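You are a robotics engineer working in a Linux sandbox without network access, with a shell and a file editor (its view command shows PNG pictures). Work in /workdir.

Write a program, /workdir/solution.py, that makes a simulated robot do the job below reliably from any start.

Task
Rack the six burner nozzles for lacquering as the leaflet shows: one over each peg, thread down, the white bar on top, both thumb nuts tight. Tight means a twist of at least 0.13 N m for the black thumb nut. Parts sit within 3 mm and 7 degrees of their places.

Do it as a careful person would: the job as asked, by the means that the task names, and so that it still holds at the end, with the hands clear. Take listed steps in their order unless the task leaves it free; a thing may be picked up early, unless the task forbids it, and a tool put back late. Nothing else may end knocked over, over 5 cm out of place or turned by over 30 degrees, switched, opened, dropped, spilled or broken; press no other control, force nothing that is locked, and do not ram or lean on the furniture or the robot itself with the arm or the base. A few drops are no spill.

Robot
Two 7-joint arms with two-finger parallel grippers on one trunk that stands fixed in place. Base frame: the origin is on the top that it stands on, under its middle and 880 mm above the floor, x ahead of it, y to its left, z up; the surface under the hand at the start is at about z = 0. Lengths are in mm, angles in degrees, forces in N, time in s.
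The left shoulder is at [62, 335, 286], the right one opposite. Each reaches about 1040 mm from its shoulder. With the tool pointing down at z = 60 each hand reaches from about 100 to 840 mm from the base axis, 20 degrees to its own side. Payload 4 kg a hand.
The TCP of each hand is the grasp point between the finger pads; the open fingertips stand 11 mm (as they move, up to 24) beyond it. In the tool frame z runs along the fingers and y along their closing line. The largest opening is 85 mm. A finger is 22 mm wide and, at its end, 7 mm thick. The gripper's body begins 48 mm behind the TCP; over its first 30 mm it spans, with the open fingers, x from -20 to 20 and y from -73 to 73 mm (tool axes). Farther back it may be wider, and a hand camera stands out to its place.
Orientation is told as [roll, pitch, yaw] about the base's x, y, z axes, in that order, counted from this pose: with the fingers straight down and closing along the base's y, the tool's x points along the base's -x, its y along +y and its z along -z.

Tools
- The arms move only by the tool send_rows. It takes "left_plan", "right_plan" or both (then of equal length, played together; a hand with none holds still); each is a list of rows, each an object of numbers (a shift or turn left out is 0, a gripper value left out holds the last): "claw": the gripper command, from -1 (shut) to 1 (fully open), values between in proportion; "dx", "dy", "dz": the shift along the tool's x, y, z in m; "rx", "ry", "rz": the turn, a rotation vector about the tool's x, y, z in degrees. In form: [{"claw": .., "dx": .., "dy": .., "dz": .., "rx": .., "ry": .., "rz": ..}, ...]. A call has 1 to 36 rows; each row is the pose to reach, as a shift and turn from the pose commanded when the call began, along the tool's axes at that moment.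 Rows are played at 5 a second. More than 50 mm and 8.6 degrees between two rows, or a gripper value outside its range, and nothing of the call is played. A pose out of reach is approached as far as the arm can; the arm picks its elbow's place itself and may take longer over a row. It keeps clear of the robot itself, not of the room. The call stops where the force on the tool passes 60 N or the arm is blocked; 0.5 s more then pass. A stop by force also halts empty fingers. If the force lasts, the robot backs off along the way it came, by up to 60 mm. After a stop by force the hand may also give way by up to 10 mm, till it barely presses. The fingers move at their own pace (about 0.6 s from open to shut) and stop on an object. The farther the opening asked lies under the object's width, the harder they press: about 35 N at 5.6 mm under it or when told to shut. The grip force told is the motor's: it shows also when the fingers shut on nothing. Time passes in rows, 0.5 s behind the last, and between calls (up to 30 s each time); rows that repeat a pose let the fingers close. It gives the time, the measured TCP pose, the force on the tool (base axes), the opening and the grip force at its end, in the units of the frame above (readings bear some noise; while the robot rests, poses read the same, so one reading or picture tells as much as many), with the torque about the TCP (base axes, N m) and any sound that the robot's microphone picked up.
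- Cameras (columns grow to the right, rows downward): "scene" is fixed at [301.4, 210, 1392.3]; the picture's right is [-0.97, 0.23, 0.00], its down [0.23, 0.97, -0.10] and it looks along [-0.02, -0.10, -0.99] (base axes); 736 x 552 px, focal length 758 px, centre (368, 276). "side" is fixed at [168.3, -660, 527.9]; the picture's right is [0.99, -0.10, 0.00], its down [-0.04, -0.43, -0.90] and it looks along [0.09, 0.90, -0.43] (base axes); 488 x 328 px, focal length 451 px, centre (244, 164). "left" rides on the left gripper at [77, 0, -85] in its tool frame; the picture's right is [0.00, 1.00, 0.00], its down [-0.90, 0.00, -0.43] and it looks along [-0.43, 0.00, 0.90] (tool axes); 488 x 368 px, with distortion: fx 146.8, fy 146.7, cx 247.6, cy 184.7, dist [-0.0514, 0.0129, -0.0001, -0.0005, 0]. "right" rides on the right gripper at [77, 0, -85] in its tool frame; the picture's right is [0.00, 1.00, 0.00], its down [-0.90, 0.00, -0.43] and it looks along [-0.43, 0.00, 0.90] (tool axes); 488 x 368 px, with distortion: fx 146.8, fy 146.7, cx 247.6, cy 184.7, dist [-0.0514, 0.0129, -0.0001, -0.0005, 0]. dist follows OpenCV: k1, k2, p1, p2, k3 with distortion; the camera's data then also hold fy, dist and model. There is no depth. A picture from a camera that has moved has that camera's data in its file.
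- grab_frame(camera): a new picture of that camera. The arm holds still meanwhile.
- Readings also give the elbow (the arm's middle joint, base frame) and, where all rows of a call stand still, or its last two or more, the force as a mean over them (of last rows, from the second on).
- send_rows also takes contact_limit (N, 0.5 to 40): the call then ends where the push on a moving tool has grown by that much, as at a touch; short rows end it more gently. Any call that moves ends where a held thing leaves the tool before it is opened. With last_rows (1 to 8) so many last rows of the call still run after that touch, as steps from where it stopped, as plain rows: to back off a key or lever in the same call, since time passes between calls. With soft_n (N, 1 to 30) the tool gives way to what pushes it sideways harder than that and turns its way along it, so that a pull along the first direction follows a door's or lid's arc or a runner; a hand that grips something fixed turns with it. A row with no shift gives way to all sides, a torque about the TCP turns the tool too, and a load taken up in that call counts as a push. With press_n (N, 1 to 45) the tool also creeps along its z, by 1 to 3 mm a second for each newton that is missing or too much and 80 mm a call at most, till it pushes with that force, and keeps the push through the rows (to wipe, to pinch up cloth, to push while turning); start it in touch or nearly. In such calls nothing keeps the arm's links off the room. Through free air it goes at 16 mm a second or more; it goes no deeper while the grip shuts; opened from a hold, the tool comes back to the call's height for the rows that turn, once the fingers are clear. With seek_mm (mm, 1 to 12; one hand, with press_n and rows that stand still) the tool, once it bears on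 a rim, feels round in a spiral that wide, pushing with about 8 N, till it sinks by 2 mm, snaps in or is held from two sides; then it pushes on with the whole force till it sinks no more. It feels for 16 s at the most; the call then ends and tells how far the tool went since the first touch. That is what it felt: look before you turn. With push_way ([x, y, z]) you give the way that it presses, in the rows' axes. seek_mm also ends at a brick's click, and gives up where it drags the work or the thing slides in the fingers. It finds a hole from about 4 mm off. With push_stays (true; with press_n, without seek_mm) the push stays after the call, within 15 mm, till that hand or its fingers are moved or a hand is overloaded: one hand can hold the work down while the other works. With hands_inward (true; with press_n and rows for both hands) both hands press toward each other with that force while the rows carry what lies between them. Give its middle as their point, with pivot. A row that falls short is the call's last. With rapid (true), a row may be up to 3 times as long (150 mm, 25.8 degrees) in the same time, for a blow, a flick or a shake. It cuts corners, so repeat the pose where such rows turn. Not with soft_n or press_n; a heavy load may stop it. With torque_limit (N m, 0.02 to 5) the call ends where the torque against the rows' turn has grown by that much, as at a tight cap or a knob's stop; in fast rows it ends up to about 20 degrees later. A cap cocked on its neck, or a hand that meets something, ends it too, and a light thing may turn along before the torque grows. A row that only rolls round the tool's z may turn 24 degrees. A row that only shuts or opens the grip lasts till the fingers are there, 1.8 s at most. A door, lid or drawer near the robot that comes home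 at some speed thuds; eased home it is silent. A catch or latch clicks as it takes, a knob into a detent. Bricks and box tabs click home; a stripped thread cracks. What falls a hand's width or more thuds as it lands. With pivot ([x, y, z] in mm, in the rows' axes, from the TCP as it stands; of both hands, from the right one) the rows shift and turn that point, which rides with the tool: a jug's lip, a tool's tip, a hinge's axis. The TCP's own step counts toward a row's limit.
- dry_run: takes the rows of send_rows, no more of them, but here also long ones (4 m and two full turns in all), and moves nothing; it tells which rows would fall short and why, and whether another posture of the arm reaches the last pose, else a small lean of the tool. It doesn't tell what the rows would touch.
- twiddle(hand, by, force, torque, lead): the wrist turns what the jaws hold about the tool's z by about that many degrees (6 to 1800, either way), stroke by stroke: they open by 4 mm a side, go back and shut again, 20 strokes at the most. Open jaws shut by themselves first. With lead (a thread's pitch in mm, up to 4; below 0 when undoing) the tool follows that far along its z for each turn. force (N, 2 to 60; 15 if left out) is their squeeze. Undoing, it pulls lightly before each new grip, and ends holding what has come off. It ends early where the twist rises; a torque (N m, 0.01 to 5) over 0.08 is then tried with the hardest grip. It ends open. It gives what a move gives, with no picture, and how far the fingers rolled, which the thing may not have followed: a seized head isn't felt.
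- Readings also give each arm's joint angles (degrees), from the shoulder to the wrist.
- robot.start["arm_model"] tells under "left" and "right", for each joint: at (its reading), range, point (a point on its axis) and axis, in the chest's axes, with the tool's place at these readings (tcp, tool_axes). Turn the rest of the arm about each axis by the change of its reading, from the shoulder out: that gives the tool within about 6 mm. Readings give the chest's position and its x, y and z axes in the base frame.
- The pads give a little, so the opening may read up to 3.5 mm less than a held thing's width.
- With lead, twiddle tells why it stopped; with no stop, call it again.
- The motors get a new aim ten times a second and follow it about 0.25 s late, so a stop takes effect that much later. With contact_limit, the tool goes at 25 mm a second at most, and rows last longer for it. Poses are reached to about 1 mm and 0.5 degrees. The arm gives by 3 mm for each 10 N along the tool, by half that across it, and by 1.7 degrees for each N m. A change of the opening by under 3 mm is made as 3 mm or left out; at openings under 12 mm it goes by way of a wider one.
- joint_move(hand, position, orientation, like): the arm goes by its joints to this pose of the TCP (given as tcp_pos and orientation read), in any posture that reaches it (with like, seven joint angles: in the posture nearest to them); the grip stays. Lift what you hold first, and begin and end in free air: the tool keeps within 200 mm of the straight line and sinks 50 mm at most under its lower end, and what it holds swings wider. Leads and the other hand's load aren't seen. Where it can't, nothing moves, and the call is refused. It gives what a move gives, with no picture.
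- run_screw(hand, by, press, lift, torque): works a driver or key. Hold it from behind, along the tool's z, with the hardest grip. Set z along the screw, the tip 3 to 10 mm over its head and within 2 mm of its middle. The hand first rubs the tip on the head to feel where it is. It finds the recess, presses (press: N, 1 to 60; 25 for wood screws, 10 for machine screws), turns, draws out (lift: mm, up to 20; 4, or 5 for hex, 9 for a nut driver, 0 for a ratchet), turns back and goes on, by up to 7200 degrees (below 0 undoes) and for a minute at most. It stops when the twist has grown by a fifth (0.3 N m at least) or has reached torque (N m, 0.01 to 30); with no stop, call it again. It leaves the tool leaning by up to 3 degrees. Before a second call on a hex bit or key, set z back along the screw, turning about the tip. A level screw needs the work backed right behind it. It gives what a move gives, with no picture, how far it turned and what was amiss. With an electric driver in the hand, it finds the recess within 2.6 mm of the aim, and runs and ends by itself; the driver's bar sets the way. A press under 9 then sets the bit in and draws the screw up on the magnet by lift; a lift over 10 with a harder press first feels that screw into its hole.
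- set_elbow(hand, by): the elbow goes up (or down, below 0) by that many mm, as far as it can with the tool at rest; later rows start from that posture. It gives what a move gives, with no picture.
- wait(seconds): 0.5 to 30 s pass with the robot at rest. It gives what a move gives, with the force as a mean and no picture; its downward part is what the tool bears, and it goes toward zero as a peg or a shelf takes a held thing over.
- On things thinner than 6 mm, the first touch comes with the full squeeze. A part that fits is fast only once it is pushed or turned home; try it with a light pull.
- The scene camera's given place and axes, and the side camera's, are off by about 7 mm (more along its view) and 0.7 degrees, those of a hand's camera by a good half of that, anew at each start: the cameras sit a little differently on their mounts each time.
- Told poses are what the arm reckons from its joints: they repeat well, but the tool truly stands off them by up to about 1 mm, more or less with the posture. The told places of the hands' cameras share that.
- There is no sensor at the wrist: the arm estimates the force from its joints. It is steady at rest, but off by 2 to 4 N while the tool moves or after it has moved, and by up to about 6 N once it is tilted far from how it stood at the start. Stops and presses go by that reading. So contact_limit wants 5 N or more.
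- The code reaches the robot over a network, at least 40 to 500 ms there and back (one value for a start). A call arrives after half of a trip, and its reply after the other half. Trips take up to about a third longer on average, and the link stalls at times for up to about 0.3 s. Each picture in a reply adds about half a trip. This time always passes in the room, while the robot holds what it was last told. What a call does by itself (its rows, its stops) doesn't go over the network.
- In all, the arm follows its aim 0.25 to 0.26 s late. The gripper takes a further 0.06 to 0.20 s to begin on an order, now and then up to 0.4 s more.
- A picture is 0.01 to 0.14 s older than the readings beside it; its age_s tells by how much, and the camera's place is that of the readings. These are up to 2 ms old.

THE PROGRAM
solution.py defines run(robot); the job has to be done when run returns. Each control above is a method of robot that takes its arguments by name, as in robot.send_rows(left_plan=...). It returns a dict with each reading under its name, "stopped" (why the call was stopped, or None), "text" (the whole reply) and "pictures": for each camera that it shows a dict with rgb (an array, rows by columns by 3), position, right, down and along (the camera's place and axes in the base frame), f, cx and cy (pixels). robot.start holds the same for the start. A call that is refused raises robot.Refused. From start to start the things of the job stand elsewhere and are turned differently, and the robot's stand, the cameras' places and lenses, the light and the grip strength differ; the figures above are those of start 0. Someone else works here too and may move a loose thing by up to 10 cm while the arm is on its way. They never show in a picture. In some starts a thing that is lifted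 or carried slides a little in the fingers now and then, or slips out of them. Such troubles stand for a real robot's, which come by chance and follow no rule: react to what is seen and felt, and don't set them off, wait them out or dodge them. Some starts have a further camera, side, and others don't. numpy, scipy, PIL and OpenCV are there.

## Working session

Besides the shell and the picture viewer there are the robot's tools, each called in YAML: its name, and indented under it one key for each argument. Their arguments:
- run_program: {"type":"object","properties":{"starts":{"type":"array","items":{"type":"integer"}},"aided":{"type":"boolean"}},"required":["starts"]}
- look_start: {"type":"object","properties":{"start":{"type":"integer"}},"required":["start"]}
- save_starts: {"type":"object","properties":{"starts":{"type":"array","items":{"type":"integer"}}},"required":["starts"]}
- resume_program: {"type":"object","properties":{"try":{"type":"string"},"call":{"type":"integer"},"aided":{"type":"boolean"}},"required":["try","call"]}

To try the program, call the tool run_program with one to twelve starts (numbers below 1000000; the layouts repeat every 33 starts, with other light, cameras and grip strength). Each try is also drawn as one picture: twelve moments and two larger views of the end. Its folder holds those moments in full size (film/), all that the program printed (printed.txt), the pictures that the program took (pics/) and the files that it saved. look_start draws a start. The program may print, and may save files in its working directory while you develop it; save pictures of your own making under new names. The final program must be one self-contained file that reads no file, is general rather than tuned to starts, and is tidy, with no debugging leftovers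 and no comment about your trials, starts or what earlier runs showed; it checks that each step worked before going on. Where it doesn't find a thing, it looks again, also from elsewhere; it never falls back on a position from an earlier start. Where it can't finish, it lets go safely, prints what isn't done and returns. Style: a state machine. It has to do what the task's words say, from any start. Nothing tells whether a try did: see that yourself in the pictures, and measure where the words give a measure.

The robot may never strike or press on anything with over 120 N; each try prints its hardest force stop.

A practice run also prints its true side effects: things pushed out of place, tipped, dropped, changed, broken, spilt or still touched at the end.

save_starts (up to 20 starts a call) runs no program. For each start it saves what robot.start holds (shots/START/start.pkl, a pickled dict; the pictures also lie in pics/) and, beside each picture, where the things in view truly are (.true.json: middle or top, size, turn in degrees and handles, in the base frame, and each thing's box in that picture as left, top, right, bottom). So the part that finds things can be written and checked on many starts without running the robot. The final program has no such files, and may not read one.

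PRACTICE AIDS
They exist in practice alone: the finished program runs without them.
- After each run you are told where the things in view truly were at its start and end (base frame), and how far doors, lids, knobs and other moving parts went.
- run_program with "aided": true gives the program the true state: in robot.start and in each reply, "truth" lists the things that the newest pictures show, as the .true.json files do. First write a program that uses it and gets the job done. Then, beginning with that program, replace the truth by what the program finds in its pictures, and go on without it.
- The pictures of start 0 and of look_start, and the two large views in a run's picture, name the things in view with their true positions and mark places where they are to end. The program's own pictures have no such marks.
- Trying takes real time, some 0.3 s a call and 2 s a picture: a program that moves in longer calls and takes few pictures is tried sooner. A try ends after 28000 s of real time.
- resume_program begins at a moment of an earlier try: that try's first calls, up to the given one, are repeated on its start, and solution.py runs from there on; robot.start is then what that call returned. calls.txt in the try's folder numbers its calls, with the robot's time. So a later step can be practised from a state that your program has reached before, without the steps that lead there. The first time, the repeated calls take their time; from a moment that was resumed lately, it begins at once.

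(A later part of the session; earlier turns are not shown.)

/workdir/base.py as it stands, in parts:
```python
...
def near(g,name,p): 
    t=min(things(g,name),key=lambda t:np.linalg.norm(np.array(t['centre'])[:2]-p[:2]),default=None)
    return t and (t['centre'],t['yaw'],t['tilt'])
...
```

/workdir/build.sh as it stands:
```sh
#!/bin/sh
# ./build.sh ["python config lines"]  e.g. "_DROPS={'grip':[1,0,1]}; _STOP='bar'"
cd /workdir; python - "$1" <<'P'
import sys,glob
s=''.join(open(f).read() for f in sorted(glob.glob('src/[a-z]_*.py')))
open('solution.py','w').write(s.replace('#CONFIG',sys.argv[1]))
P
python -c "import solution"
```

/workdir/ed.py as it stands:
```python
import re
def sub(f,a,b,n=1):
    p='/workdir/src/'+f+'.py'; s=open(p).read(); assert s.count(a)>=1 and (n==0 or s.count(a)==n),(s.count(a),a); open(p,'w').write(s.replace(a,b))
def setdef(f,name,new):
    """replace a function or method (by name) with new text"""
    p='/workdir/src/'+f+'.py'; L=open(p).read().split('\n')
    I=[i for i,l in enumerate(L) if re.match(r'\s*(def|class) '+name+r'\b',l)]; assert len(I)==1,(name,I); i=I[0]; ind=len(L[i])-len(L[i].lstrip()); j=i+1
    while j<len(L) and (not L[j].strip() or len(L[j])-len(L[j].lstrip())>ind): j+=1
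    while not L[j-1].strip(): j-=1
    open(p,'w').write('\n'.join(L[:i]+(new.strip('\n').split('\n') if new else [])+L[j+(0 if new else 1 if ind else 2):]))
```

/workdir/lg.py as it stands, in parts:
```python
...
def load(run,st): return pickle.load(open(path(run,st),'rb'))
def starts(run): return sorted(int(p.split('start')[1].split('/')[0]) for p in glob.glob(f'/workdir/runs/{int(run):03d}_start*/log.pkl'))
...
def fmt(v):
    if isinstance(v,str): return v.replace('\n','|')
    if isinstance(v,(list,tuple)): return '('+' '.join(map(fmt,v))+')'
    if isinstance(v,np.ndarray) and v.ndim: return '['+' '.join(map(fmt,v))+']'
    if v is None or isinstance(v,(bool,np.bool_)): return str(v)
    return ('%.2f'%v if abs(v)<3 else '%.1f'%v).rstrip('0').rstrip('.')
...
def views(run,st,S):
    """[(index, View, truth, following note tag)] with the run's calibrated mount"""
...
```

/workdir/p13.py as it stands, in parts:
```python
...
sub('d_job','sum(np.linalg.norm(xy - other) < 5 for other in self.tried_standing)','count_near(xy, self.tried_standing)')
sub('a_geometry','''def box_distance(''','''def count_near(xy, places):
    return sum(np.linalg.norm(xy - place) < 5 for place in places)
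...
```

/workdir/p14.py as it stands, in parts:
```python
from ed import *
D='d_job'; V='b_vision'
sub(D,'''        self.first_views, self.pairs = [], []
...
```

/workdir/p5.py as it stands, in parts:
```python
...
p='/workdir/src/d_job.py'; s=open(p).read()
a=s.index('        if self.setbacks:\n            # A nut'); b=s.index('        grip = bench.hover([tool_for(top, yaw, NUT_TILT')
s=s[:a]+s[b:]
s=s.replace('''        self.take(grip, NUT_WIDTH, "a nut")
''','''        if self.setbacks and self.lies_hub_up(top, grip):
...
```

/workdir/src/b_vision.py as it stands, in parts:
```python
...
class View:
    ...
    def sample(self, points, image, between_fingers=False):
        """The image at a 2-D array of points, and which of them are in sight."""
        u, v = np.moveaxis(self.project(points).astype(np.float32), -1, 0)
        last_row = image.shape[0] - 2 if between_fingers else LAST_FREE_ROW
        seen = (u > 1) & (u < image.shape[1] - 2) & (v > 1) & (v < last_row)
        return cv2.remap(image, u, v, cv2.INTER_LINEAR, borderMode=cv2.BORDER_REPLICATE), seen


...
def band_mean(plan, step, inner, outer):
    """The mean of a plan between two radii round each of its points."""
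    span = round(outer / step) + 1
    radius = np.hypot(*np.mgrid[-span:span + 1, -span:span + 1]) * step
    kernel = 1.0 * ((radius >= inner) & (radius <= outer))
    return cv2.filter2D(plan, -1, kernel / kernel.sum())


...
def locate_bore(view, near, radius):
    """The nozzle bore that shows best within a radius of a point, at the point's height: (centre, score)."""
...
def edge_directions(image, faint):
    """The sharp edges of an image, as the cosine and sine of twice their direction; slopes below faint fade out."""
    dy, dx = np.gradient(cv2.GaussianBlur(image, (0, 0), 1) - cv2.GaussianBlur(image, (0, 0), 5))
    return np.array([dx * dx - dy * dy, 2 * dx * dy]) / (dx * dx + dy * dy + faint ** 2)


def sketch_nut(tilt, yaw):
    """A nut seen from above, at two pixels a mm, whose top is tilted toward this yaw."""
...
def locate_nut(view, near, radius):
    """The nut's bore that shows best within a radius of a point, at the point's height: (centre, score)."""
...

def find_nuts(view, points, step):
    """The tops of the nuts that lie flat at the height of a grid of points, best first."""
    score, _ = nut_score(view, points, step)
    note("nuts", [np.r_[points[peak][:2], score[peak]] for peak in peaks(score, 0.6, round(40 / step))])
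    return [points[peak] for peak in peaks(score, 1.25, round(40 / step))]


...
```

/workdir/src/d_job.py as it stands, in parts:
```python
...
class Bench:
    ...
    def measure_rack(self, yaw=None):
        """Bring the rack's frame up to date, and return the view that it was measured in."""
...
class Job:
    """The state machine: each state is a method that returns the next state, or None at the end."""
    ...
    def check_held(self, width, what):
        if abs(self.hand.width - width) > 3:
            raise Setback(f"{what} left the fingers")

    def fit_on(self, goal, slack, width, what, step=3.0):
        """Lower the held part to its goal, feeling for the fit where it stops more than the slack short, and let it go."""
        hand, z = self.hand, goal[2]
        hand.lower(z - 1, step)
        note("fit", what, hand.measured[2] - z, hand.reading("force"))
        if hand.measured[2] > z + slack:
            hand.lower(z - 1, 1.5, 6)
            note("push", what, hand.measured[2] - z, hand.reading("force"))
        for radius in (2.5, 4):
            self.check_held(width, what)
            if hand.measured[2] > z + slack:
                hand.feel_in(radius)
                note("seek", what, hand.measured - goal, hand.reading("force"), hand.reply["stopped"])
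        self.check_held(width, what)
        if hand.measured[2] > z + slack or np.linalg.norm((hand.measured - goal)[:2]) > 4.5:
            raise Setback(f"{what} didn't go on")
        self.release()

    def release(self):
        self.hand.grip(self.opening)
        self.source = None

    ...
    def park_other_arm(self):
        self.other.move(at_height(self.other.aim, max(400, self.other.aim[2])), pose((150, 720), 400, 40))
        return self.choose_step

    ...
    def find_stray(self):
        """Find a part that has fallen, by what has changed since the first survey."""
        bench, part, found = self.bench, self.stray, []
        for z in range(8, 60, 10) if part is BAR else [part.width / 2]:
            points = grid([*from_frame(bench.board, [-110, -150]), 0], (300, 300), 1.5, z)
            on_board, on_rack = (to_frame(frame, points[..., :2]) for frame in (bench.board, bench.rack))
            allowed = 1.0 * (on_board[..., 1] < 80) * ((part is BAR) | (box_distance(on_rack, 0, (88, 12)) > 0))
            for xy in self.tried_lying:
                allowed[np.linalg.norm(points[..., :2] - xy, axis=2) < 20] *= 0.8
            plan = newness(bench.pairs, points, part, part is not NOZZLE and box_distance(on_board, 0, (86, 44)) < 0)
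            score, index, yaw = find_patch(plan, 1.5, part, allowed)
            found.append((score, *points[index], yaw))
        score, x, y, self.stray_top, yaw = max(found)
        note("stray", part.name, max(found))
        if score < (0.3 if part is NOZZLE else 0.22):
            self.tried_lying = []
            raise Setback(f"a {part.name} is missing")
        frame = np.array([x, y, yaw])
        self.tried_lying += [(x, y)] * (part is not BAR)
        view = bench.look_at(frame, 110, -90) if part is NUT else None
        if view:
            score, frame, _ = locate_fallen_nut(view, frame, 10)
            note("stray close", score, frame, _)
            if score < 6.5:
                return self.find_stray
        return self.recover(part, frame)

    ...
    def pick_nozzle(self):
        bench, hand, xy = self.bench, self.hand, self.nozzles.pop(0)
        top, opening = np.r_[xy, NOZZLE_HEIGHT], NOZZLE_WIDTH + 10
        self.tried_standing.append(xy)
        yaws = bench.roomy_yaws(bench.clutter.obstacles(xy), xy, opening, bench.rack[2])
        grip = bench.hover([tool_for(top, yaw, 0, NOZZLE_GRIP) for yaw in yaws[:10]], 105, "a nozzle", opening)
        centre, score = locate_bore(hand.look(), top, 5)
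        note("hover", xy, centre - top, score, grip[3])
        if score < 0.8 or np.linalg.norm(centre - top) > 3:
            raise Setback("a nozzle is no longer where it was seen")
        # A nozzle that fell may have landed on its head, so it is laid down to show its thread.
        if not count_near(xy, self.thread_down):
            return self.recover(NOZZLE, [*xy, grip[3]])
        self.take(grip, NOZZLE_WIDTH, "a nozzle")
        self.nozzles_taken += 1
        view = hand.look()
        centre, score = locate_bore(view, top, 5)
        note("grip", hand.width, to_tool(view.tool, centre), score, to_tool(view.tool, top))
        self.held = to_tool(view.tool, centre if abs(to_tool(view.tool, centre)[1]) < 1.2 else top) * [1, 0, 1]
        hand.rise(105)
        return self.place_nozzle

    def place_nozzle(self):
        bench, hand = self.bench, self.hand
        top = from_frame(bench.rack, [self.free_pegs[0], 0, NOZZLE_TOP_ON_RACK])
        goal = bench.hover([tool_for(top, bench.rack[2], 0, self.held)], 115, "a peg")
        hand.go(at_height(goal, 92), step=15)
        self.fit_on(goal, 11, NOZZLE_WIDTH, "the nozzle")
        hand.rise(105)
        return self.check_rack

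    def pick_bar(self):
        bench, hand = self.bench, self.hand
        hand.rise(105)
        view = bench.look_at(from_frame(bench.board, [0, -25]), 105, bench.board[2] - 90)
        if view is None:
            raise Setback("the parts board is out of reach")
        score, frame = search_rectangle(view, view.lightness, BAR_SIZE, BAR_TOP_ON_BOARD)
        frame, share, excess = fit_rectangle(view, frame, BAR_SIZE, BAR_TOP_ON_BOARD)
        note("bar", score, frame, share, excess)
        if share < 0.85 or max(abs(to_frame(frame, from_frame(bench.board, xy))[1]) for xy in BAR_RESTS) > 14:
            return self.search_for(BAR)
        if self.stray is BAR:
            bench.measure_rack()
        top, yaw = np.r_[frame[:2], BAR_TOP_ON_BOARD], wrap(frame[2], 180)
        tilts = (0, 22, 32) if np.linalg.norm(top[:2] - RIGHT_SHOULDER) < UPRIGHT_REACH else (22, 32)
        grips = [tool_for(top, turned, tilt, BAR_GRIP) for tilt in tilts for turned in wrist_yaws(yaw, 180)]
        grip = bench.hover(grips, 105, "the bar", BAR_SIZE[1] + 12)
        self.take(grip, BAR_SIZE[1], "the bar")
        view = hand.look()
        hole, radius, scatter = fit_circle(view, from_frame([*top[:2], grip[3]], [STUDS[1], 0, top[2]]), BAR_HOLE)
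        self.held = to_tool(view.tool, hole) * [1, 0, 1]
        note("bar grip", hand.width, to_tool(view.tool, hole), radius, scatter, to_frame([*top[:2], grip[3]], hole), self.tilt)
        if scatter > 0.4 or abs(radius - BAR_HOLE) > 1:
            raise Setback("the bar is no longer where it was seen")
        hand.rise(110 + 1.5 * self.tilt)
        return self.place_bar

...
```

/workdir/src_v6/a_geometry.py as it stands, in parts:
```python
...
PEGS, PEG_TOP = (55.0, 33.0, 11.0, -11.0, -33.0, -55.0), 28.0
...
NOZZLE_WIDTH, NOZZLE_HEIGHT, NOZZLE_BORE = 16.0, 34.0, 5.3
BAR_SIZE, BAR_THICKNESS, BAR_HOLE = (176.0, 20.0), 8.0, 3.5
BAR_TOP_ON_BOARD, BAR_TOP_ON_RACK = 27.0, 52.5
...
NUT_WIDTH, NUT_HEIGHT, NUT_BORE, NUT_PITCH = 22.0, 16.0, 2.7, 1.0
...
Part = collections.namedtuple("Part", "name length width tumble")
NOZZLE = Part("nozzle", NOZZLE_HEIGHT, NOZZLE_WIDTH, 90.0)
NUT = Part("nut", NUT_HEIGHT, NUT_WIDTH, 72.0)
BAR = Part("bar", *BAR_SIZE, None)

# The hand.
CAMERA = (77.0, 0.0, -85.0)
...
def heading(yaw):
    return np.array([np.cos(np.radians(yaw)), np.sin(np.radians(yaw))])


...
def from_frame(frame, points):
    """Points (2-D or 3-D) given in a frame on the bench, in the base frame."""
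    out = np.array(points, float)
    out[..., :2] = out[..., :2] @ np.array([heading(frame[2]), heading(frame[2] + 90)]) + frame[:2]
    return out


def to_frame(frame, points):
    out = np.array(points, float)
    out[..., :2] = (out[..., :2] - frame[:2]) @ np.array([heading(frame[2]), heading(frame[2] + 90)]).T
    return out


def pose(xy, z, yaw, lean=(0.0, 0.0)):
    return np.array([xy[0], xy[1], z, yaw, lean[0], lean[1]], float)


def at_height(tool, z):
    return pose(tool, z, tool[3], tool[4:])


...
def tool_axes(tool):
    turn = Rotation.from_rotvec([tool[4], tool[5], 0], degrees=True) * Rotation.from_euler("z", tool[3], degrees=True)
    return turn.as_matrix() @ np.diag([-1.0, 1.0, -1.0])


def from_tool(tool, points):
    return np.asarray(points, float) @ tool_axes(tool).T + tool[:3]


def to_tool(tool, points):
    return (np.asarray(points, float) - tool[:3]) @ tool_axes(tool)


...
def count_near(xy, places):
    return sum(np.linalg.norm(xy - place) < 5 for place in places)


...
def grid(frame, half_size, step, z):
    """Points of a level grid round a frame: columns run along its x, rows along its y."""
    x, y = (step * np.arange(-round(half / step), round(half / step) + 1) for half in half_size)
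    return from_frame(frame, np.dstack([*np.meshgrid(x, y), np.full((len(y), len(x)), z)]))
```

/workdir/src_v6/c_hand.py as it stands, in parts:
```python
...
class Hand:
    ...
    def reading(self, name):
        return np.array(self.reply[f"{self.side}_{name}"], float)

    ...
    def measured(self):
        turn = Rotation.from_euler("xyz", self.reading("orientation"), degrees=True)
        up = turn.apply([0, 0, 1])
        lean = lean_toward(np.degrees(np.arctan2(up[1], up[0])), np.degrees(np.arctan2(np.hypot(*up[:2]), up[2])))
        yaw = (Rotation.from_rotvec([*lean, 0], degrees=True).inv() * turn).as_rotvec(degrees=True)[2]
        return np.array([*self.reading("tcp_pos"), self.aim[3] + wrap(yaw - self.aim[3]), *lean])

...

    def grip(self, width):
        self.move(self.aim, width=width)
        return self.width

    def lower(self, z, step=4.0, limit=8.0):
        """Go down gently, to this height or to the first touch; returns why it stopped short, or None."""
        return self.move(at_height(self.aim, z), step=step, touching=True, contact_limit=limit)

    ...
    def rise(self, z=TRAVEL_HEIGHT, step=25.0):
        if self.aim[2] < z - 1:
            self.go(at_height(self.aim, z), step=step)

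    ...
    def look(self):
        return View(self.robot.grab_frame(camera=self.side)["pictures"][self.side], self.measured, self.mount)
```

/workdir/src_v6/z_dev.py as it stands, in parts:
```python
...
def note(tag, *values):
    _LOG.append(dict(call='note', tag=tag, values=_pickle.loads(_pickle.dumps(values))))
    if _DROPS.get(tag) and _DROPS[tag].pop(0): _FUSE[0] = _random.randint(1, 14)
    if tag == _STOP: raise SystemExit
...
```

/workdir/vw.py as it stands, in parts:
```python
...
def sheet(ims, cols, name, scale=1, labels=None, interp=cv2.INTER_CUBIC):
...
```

```bash
cd /workdir && python - <<'E'
import lg,numpy as np
L=lg.load(36,41)
for i in range(80,108):
    e=L[i]
    if e['call']=='send_rows': print(i,e['right_tcp_pos'],e['right_orientation'],e['right_gripper_width'],e['right_force'],e.get('heard'),(e['stopped'] or '')[30:200])
    if e['call']=='grab_frame': print(i,[(t['centre'],t['tilt']) for t in e['truth'] if t['name']=='burner nozzle'])
print(L[90]['text'][:700])
E
cat > s16.py <<'E'
import lg,sys,numpy as np,solution as S
from multiprocessing import Pool
def go(a):
    run,st=a
    try: L=lg.load(run,st)
    except Exception: return 0,[]
    out=[];n=0
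    for i,e in enumerate(L):
        if e.get('tag')=='fit' and isinstance(e['values'][0],str) and 'nut' not in e['values'][0]:
            n+=1
            if abs(e['values'][1]-.4)>1.5: out.append((run,st,i,e['values'][0][4:],e['values'][1],[x['values'][1][:3] for x in L[i:i+8] if x.get('tag')=='seek']))
    return n,out
with Pool(2) as P: R=P.map(go,[(r,s) for r in range(18,37) for s in lg.starts(r)])
print(sum(r[0] for r in R))
for r in sum((r[1] for r in R),[]): print(lg.fmt(r))
E
python s16.py
```

```text
80 [([183.0, 64.0, 17.0], 0), ([219.0, 148.0, 28.0], 0), ([352.0, -3.0, 17.0], 0), ([339.0, 152.0, 17.0], 0), ([223.0, 85.0, 17.0], 1), ([428.0, 141.0, 17.0], 0)]
82 [223.1, 85.0, 105.9] [0.0, 0.0, -84.8] 15.5 [-0.8, -1.0, -2.1] None 
84 [217.1, 170.1, 114.4] [-0.1, -0.1, -84.8] 15.5 [-0.5, -3.2, -0.8] None 
85 [217.6, 169.2, 91.4] [-0.1, 0.0, -84.9] 15.5 [-1.2, -1.9, -0.5] None 
86 [217.7, 170.3, 72.2] [-0.1, 0.0, -84.9] 15.5 [1.0, -1.0, 0.5] None : the force on the tool changed by as much as was asked; the commanded pose now lies on the row's line, as far along as the tool got
88 [217.7, 170.2, 72.2] [-0.1, 0.0, -84.9] 15.5 [1.7, -1.1, 0.5] None  the force on the tool changed by as much as was asked; the commanded pose now lies on the row's line, as far along as the tool got
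90 [208.6, 164.9, 54.7] [-1.2, -0.4, -84.6] 15.5 [-1.5, -0.9, 1.4] None  it sank and bears again, or is held from two sides; the commanded pose is now the measured one
93 [208.6, 164.6, 111.9] [-1.2, -0.4, -84.6] 15.5 [-1.0, -1.2, -0.3] None 
95 [223.8, 85.4, 105.1] [-0.1, -0.2, -84.5] 15.5 [-0.2, -0.5, -0.8] None 
96 [223.1, 85.6, 43.6] [0.1, 0.0, -84.5] 15.5 [0.1, -0.9, -0.6] None 
97 [223.1, 85.7, 43.8] [0.1, 0.1, -84.5] 26.3 [0.0, -1.1, -0.6] None 
98 [223.1, 85.7, 43.7] [0.1, 0.0, -84.5] 26.3 [0.2, -1.0, -0.4] None 
99 [223.7, 85.0, 124.6] [0.1, 0.1, -84.5] 26.3 [0.0, -1.6, -1.7] None 
101 [221.3, 126.1, 124.9] [0.1, -0.1, -84.5] 26.3 [-0.1, -0.3, -0.3] None 
102 [([183.0, 64.0, 17.0], 0), ([219.0, 149.0, 28.0], 0), ([352.0, -3.0, 17.0], 0), ([339.0, 152.0, 17.0], 0), ([223.0, 79.0, 17.0], 0), ([428.0, 141.0, 17.0], 0)]
clock: 100.0
left_tcp_pos: [149.4, 719.8, 400.3]
left_orientation: [0.0, -0.1, 39.9]
left_force: [0.1, -0.5, 0.4]
left_mean force: [0.11, -0.54, 0.4]
left_moment: [0.24, 0.03, -0.02]
left_gripper_width: 85.3
left_grasp_force: 0.1
left_joint angles: [-51.9, 12.4, 33.5, 77.0, -6.8, 92.6, -135.4]
left_elbow: [113.0, 407.9, 695.9]
right_tcp_pos: [208.6, 164.9, 54.7]
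right_orientation: [-1.2, -0.4, -84.6]
right_force: [-1.5, -0.9, 1.4]
right_mean force: [-1.1, -0.78, 5.66]
right_moment: [0.26, -0.14, 0.08]
right_gripper_width: 15.5
right_grasp_force: 28.0
right_joint angles: [76.4, 44.8, 6.4, 89.8, -7.6, 46.7, 28.9]
right_elbow: [135.0, -41.9, 584.0]
right joints allow a turn about the tool's z o
433
(21 21 71 nozzle 3.9 ())
(21 22 187 nozzle 7.6 ())
(27 3 140 nozzle -1.3 ())
(27 3 194 nozzle 6.5 ())
(28 4 61 bar -1.14 ())
(28 20 61 bar -1.14 ())
(28 23 62 bar -1.2 ())
(28 25 62 bar -1.2 ())
(28 27 61 bar -1.13 ())
(28 30 62 bar -1.64 ())
(29 7 703 nozzle 17.1 ([-2.55 -1.35 -0.1]))
(29 15 147 bar -1.33 ())
(29 19 147 bar -1.54 ())
(29 20 147 bar -1.34 ())
(29 29 122 nozzle 25.3 ())
(30 20 407 nozzle 17.4 ([-4 -0.75 -0.1]))
(30 28 363 nozzle 26.1 ([0.03 4.4 16.9] [0.63 9.6 8.6]))
(30 28 1130 nozzle 32 ([2.06 1.21 31.4] [2.16 0.51 30.8]))
(35 3 382 nozzle 6.8 ())
(35 6 258 nozzle 22.6 ())
(35 7 881 nozzle -1.3 ())
(36 40 195 nozzle 5.9 ())
(36 40 224 bar 2 ())
(36 41 87 nozzle 17.9 ([-9.1 -4.8 0.4]))
```

```bash
cd /workdir && cat mkexp.py; cat ex8.py | head -30; python - <<'E'
import lg,numpy as np,solution as S
for r in range(18,37):
    for st in lg.starts(r):
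        if st%33 in (17,18):
            L=lg.load(r,st); i=[k for k,e in enumerate(L) if e.get('tag')=='shift']
            if not i: continue
            f=[e['values'][0] for e in L[i[0]:] if e.get('tag')=='rack']
            if f: print(r,st,lg.fmt(f[0]),lg.fmt(np.linalg.norm(S.from_frame(f[0],[(x,0) for x in (-33,-55,-78)])-S.LEFT_SHOULDER,axis=1)),L[i[0]-2].get('left_elbow') or L[i[0]-3].get('left_elbow'))
E
```

```text
import sys; from lg import *
def mk(run,st,idx,code):
    """solution.py = sources + experiment main(job) with the state of a run before log index idx"""
    L=load(run,st)[:idx]; last=lambda t:[e['values'][0] for e in L if e.get('tag')==t][-1].tolist()
    src=''.join(open(f).read() for f in sorted(glob.glob('/workdir/src/[a-y]_*.py')))
    src+='\n\n'+code+f'''
def run(robot):
    job=Job(robot); job.hand.mount=np.array({last('mount')}); job.bench.rack=np.array({last('rack')}); job.calibrated=True; job.bench.board=np.array({last('board')})
    if job.hand.aim[3]>50: job.hand.aim[3]-=360
    main(job,job.hand)
'''+open('/workdir/src/z_dev.py').read()
    open('/workdir/solution.py','w').write(src); print('call',sum(e['call']!='note' for e in L))
def main(robot):
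    A=Arm(robot,'right'); B=Arm(robot,'left'); S=robot.start
    rack=things(S,'steel')[0]; c=np.array(rack['centre']); c[2]=0; u=rz(rack['yaw'])@[1,0,0]
    bar=things(S,'keeper')[0]; b=np.array(bar['centre']); b[2]=0
    nuts=[np.array(t['centre'])*[1,1,0] for t in things(S,'thumb')]
    B.go([B.p[0],B.p[1],400]); B.go([330,640,400],R_of([0,0,45])); B.go([60,740,400],R_of([0,0,90])); print(B.p,B['joint angles'],B['elbow'])
    def dry(tag,p,R,full=False):
        d=A.aR.T@(p-A.ap); rv=Rot.from_matrix(A.aR.T@R).as_rotvec(degrees=True)
        r=robot.dry_run(right_plan=[dict(dx=d[0]/1e3,dy=d[1]/1e3,dz=d[2]/1e3,rx=rv[0],ry=rv[1],rz=rv[2])])
        print(tag,r if full else r['text'][:230])
    A.go([300,0,200],down(0),w=32)
    dry('bar',b+[0,0,42],down(bar['yaw']),True)
    A.go(c+[60,-120,130],down(-90))
    for s in (55,0,-55,-78): dry(f'peg {s}',c+s*u+[0,0,55 if s>-70 else 82],down(rack['yaw']),s==-55)
    for y in (0,-45,-135,-180,-225,-265): dry(f'stud {y}',c-78*u+[0,0,82],down(y))
    A.go(c-78*u+[0,0,110]); A.show('stud'); print(c-78*u,A['joint angles']); A.pic('s','scene')
    A.go(c+[100,-100,130],down(-180)); y=bar['yaw']-270; A.go(b+[0,-80,130],down(y))
    for n in nuts:
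        dry('nut',n+[0,0,39],down(y))
    if b[1]<200:
        n=nuts[1]; A.go(n+rz(y)@[-20,0,60]); A.go(n+rz(y)@[20,0,60],step=2,contact_limit=6); A.show('side'); print(rz(y).T@(A.p-n)); A.go(n+rz(y)@[-20,0,60])
18 17 [192.7 294.7 -84.9] [129.8 129.3 132.8] [146.8, 407.1, 690.0]
18 18 [189 289.3 -86.5] [127.2 126.4 129.6] [120.0, 408.0, 695.0]
27 17 [189.8 295.1 -84.5] [126.7 126.1 129.6] [146.2, 405.0, 691.0]
27 18 [188.6 289.5 -86.1] [126.6 125.7 128.9] [118.8, 405.8, 696.1]
28 17 [186.7 294.9 -88.3] [125.7 126.7 131.6] [147.0, 406.0, 691.1]
28 18 [187.5 290.4 -86.7] [125.8 125.3 128.8] [119.0, 407.1, 695.1]
35 17 [190.8 295.9 -85] [127.9 127.7 131.5] [146.8, 406.0, 690.0]
35 18 [188.6 290.4 -86.6] [126.8 126.2 129.7] [119.0, 407.1, 695.1]
36 50 [186.3 294.8 -88.9] [125.6 126.7 131.9] [96.9, 411.2, 697.1]
36 51 [186.8 289.8 -85.8] [124.6 123.6 126.8] [174.1, 408.1, 683.1]
```

View /workdir/runs/036_start51/film.png

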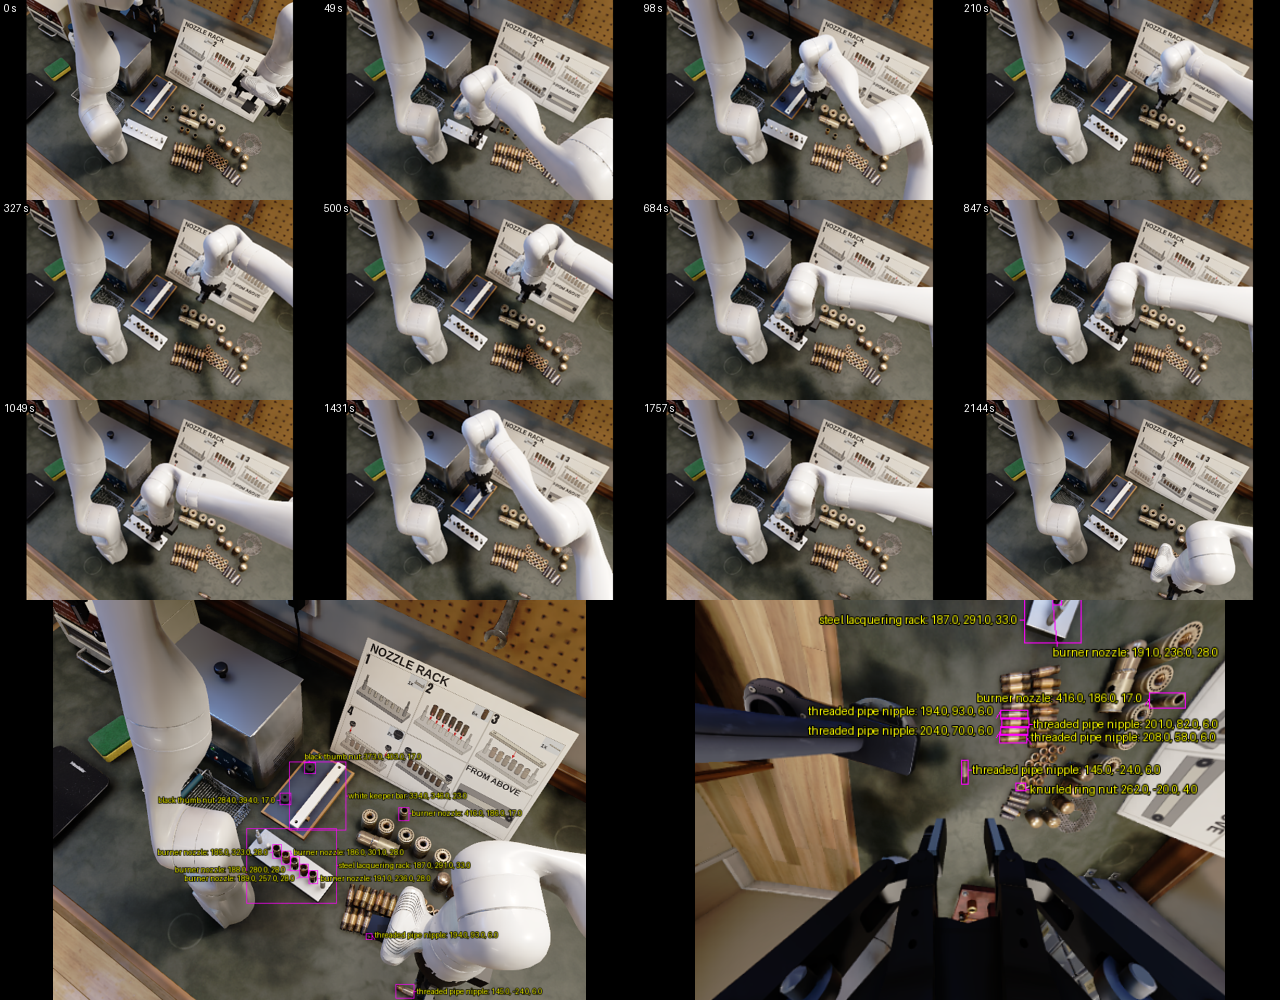

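```bash
cd /workdir && cat > p15.py <<'E'
from ed import *
D='d_job'
sub('a_geometry','np.linalg.norm(xy - place) < 5 for','np.linalg.norm(xy - place) < 11 for')
sub('c_hand','''    def grip(self, width):
''','''    def raise_elbow(self):
        self.reply = self.robot.set_elbow(hand=self.side, by=100)

    def grip(self, width):
''')
sub(D,'''pose((150, 720), 400, 40))
''','''pose((120, 720), 400, 40))
        self.other.raise_elbow()
        note("parked", self.other.reading("elbow"), self.other.reading("joint angles"), self.other.reply["stopped"])
''')
sub(D,'''        hand.lower(z - 1, step)
        note("fit", what, hand.measured[2] - z, hand.reading("force"))
        if hand.measured[2] > z + slack:
            hand.lower(z - 1, 1.5, 6)
            note("push", what, hand.measured[2] - z, hand.reading("force"))
''','''        for pace, limit in ((step, 8), (1.5, 6)):
            if hand.measured[2] > z + slack:
                hand.lower(z - 1, pace, limit)
        note("fit", what, hand.measured[2] - z, hand.reading("force"))
''')
sub(D,'''    def release(self):
''','''    def sideways_slide(self, locate, z):
        """How far the held part, whose top is now at height z, has slid sideways in the fingers."""
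        view = self.hand.look()
        expected = np.r_[from_tool(view.tool, self.held_as_seen)[:2], z]
        seen, score = locate(view, expected, 8)
        along, across = to_frame([*expected[:2], view.tool[3]], seen[:2])
        note("over", along, across, score)
        return along * heading(view.tool[3]) * (score > 0.55 and abs(along) > 1.3 and abs(across) < 1.5)

    def release(self):
''')
sub(D,'''        self.held = to_tool(view.tool, centre if abs(to_tool(view.tool, centre)[1]) < 1.2 else top) * [1, 0, 1]
''','''        centred = abs(to_tool(view.tool, centre)[1]) < 1.2
        self.held = self.held_as_seen = to_tool(view.tool, centre if centred else top) * [1, 0, 1]
''')
sub(D,'''        hand.go(at_height(goal, 92), step=15)
''','''        hand.go(at_height(goal, 92), step=15)
        hand.lower(goal[2] - 1, 3)
        self.check_held(NOZZLE_WIDTH, "the nozzle")
        if hand.measured[2] > goal[2] + 11:
            note("blocked", hand.measured[2] - goal[2])
            hand.rise(hand.measured[2] + 25)
            goal[:2] -= self.sideways_slide(locate_bore, PEG_TOP + NOZZLE_HEIGHT + 25)
            hand.go(at_height(goal, 92), step=15)
''')
sub(D,'''        view = hand.look()
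        expected = np.r_[from_tool(view.tool, self.held_as_seen)[:2], BAR_TOP_ON_RACK + NUT_HEIGHT]
        seen, score = locate_nut(view, expected, 7)
        slide = (seen - expected)[:2] @ heading(goal[3])
        note("nut over", slide, score)
        if score > 0.3 and abs(slide) > 1.3:
            goal[:2] -= slide * heading(goal[3])
''','''        goal[:2] -= self.sideways_slide(locate_nut, BAR_TOP_ON_RACK + NUT_HEIGHT)
''')
sub(D,'''        if self.stray is BAR:
            bench.measure_rack()
''','''        if self.setbacks:
            bench.measure_rack()
''')
E
python p15.py
cat > e12.py <<'E'
import lg,solution as S,numpy as np,vw,cv2,pickle
R=pickle.load(open('v/over.pkl','rb')); R=sorted([r for r in R if r[0] in(27,35,36)],key=lambda r:r[4])[:12]
ims=[];lab=[]
for r in R:
    V=[v for v in lg.views(r[0],r[1],S) if v.i<r[2]]; L=lg.load(r[0],r[1]); held=[e for e in L[:r[2]] if e.get('tag')=='nut grip'][-1]['values'][2]
    row=[]
    for v in V[-2:]:
        p=S.from_tool(v.tool,held); g=S.grid([*p[:2],v.tool[3]],(18,18),0.25,p[2]); row.append(np.uint8(np.clip((v.sample(g,v.log,True)[0]-2.7)*95,0,255)))
    ims.append(np.hstack(row)); lab.append('%d_%d %.2f'%(r[0],r[1],r[4]))
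vw.sheet(ims,4,'a',1,lab)
E
./build.sh; python e12.py
```

```text
(no output)
```

View /workdir/v/a.png

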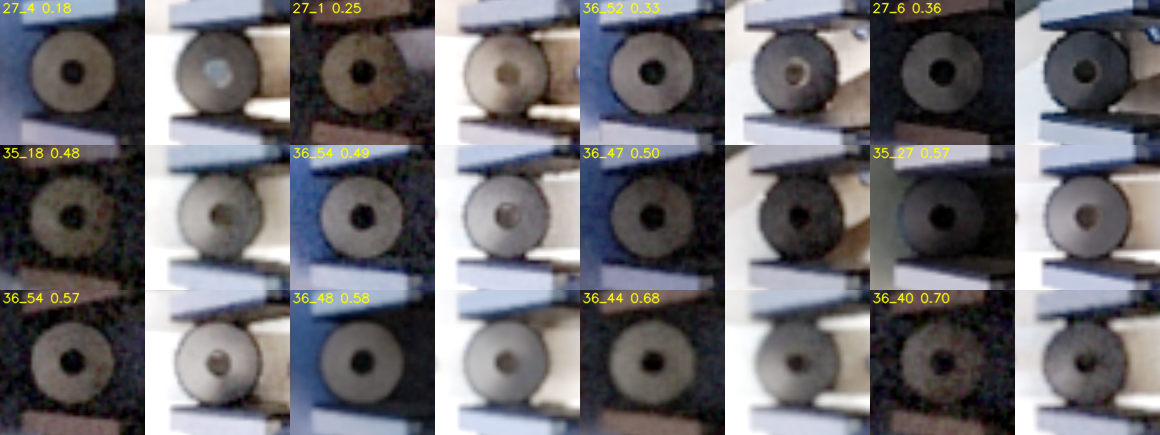

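```bash
cd /workdir && cat > p16.py <<'E'
from ed import *
sub('b_vision','''def find_nuts(''','''def locate_nut_on_bar(view, near, radius):
    """The nut's dark outline against the white bar, within a radius of a point: (centre, score)."""
    points = grid([near[0], near[1], 0], (radius + 14, radius + 14), 0.5, near[2])
    plan, _ = view.sample(points, view.lightness, True)
    score = band_mean(plan, 0.5, 11.5, 13.0) - band_mean(plan, 0.5, 9.0, 10.5)
    score[np.linalg.norm(points - near, axis=2) > radius] = -1
    best = np.unravel_index(score.argmax(), score.shape)
    return points[best], 2 * float(score[best])


def find_nuts(''')
sub('d_job','sideways_slide(locate_nut,','sideways_slide(locate_nut_on_bar,')
E
python p16.py; ./build.sh; cat > e13.py <<'E'
import lg,solution as S,numpy as np,pickle
from multiprocessing import Pool
R=pickle.load(open('v/over.pkl','rb'))
def go(r):
    V=[v for v in lg.views(r[0],r[1],S) if v.i<r[2]]; L=lg.load(r[0],r[1]); held=[e for e in L[:r[2]] if e.get('tag')=='nut grip'][-1]['values'][2]
    v=V[-1]; p=np.r_[S.from_tool(v.tool,held)[:2],68.5]; c,s=S.locate_nut_on_bar(v,p,14)
    return [r[0],r[1],r[3],r[4],*S.to_frame([*p[:2],v.tool[3]],c[:2]),s]
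with Pool(2) as P: A=np.array(P.map(go,R))
g=A[:,3]>.55
print('diff',(A[g,4]-A[g,2]).mean(),(A[g,4]-A[g,2]).std(),'along',A[:,4].mean(),A[:,4].std(),'bore',A[g,2].mean(),A[g,2].std(),'across',np.abs(A[:,5]).max(),'score',np.percentile(A[:,6],[0,5,50,100]))
print(A[(np.abs(A[:,4])>1.3)|(A[:,6]<.7)|~g])
E
python e13.py
```

```text
diff 2.154037648057932 3.1486910020423338 along 1.971841486550426 3.3422996199428576 bore -0.2057212180411026 0.3308898050336272 across 6.635544766151718 score [0.65 0.74 0.94 2.1 ]
[[27.    0.   -0.47  1.48  7.81  3.35  0.75]
 [27.    1.   -0.05  0.25  7.69 -2.26  0.96]
 [27.    2.   -0.13  0.94  7.84  4.3   0.7 ]
 [27.    3.    0.48  0.87  8.41 -2.36  0.75]
 [27.    4.   -6.54  0.18  0.96 -2.02  1.12]
 [27.    5.   -0.43  0.86  1.6   3.45  0.78]
 [27.    6.   -0.7   0.36  0.18 -0.68  1.35]
 [27.   17.   -0.13  1.55  5.62  5.97  0.86]
 [27.   17.   -0.21  1.01  1.69 -3.66  0.88]
 [28.   17.    0.09  1.21  7.38 -3.75  0.84]
 [28.   18.   -0.43  1.18  7.37 -2.45  0.9 ]
 [28.   20.    0.02  1.31  4.3   6.64  0.79]
 [28.   23.    0.14  1.31  8.34  3.23  0.82]
 [28.   27.   -0.08  0.91  7.68  4.72  0.91]
 [28.   30.   -0.44  1.83  5.76  5.75  0.75]
 [29.   15.    0.06  1.49  7.95  4.58  0.79]
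 [29.   15.   -0.23  1.21  7.47  3.57  0.75]
 [29.   20.   -1.74 -0.06 11.38  3.44  0.65]
 [29.   21.   -0.35  0.4  -0.22  2.05  0.81]
 [30.   28.   -0.46  0.43 -0.19 -0.46  1.46]
 [35.   18.    0.07  1.31  7.75 -4.02  0.92]
 [35.   18.    0.79  0.48  0.87 -2.06  0.99]
 [35.   27.   -0.08  1.    6.19  5.29  0.77]
 [36.   47.    0.33  0.5   1.12 -0.    1.58]
 [36.   48.    0.29  1.35  8.47  3.57  0.66]
 [36.   48.   -0.34  0.58  2.05 -3.47  0.82]
 [36.   50.    1.09  1.03  3.43 -3.08  0.74]
 [36.   52.    7.92  0.33 -0.43  0.25  1.96]
 [36.   53.   -0.39  1.16  7.34  4.76  0.78]
 [36.   54.    0.29  0.57  9.09  3.82  0.8 ]
 [36.   54.    0.05  0.49 -0.07 -0.5   0.88]]
```

```bash
cd /workdir && cat > p16b.py <<'E'
from ed import *
setdef('b_vision','locate_nut_on_bar','''
def locate_nut_on_bar(view, near, radius):
    """On the white bar a nut's bore may be light or dark, so it is found by its edges: (centre, score)."""
    score, frame, _ = match_nut(view, near, radius, near[2], [(0, 0)])
    return np.r_[frame[:2], near[2]], score / 12
''')
setdef('b_vision','locate_fallen_nut','''
def match_nut(view, near, radius, z=12, attitudes=NUT_RESTS):
    """A nut within a radius of a point, with one of these tilts and yaws: (score, frame with its x toward the top, tilt)."""
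    points = grid([*near[:2], 0], (radius + 16, radius + 16), 0.5, z)
    edges = edge_directions(view.sample(points, view.lightness)[0], 0.02)
    allowed, found = np.linalg.norm(points[..., :2] - near[:2], axis=2) < radius, []
    for tilt, yaw in attitudes:
        model = edge_directions(sketch_nut(tilt, yaw), 0.15)
        score = sum(cv2.filter2D(edges[i], -1, model[i]) for i in (0, 1)) / np.linalg.norm(model) * allowed
        found.append((score.max(), *points[np.unravel_index(score.argmax(), score.shape)][:2], yaw, tilt))
    score, x, y, yaw, tilt = max(found)
    return score, np.array([x, y, yaw]), tilt
''')
sub('d_job','locate_fallen_nut','match_nut',2)
sub('a_geometry','''BAR = Part("bar", *BAR_SIZE, None)
''','''BAR = Part("bar", *BAR_SIZE, None)
NUT_RESTS = ((0, 0), (180, 0), *itertools.product((55, 90), range(0, 360, 6)))
''')
E
python p16b.py; ./build.sh; python e13.py
```

```text
diff 0.025500146019505992 0.1832245672698664 along -0.20368204600279732 0.3778086730698893 bore -0.2057212180411026 0.3308898050336272 across 1.5644476909050755 score [1.07 1.25 1.46 1.73]
[[27.    1.   -0.05  0.25  0.    0.    1.13]
 [27.    4.   -6.54  0.18 -0.02 -1.    1.34]
 [27.    6.   -0.7   0.36 -1.3   0.75  1.27]
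 [29.   20.   -1.74 -0.06 -1.02  0.46  1.41]
 [29.   21.   -0.35  0.4  -0.43  0.56  1.43]
 [30.   28.   -0.46  0.43 -0.19 -0.46  1.25]
 [35.   18.    0.79  0.48  0.43 -1.03  1.37]
 [36.   47.    0.33  0.5  -0.23 -1.56  1.25]
 [36.   52.    7.92  0.33 -0.43  0.25  1.41]
 [36.   54.    0.05  0.49 -0.43  0.56  1.37]]
```

```bash
cd /workdir && cat > p17.py <<'E'
from ed import *
D='d_job'
setdef('b_vision','locate_nut_on_bar','')
setdef(D,'sideways_slide','''
    def sideways_slide(self, part, z):
        """How far the held part, whose top is now at height z, has slid sideways in the fingers."""
        view = self.hand.look()
        expected = np.r_[from_tool(view.tool, self.held_as_seen)[:2], z]
        if part is NUT:
            score, seen, _ = match_nut(view, expected, 10, z, NUT_RESTS[:1])
        else:
            seen, score = locate_bore(view, expected, 10)
        along, across = to_frame([*expected[:2], view.tool[3]], seen[:2])
        note("over", along, across, score)
        sure = score > (8 if part is NUT else 0.6) and abs(across) < 2.5
        return along * heading(view.tool[3]) * (sure and abs(along) > 1.3)
''')
sub(D,'sideways_slide(locate_nut_on_bar,','sideways_slide(NUT,')
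sub(D,'sideways_slide(locate_bore,','sideways_slide(NOZZLE,')
E
python p17.py; cat > cfg_slide.txt <<'E'
def _wrap(name):
    f=getattr(Job,name)
    def g(self):
        d=_random.choice([-1,1])*_random.uniform(2.5,7.5)
        if name=='place_bar' and self.setbacks: d=0
        v=tool_axes(self.hand.aim).T@np.r_[d*heading(self.hand.aim[3]),0]; note('fake',d)
        self.held=self.held-v
        if name!='place_bar': self.held_as_seen=self.held_as_seen-v
        return f(self)
    g.__name__=name; setattr(Job,name,g)
for _n in('place_nozzle','place_nut','place_bar'): _wrap(_n)
FREE_TURN=100.
Job.tighten_nut=lambda s:None
E
./build.sh "$(cat cfg_slide.txt)"
```

```text
(no output)
```

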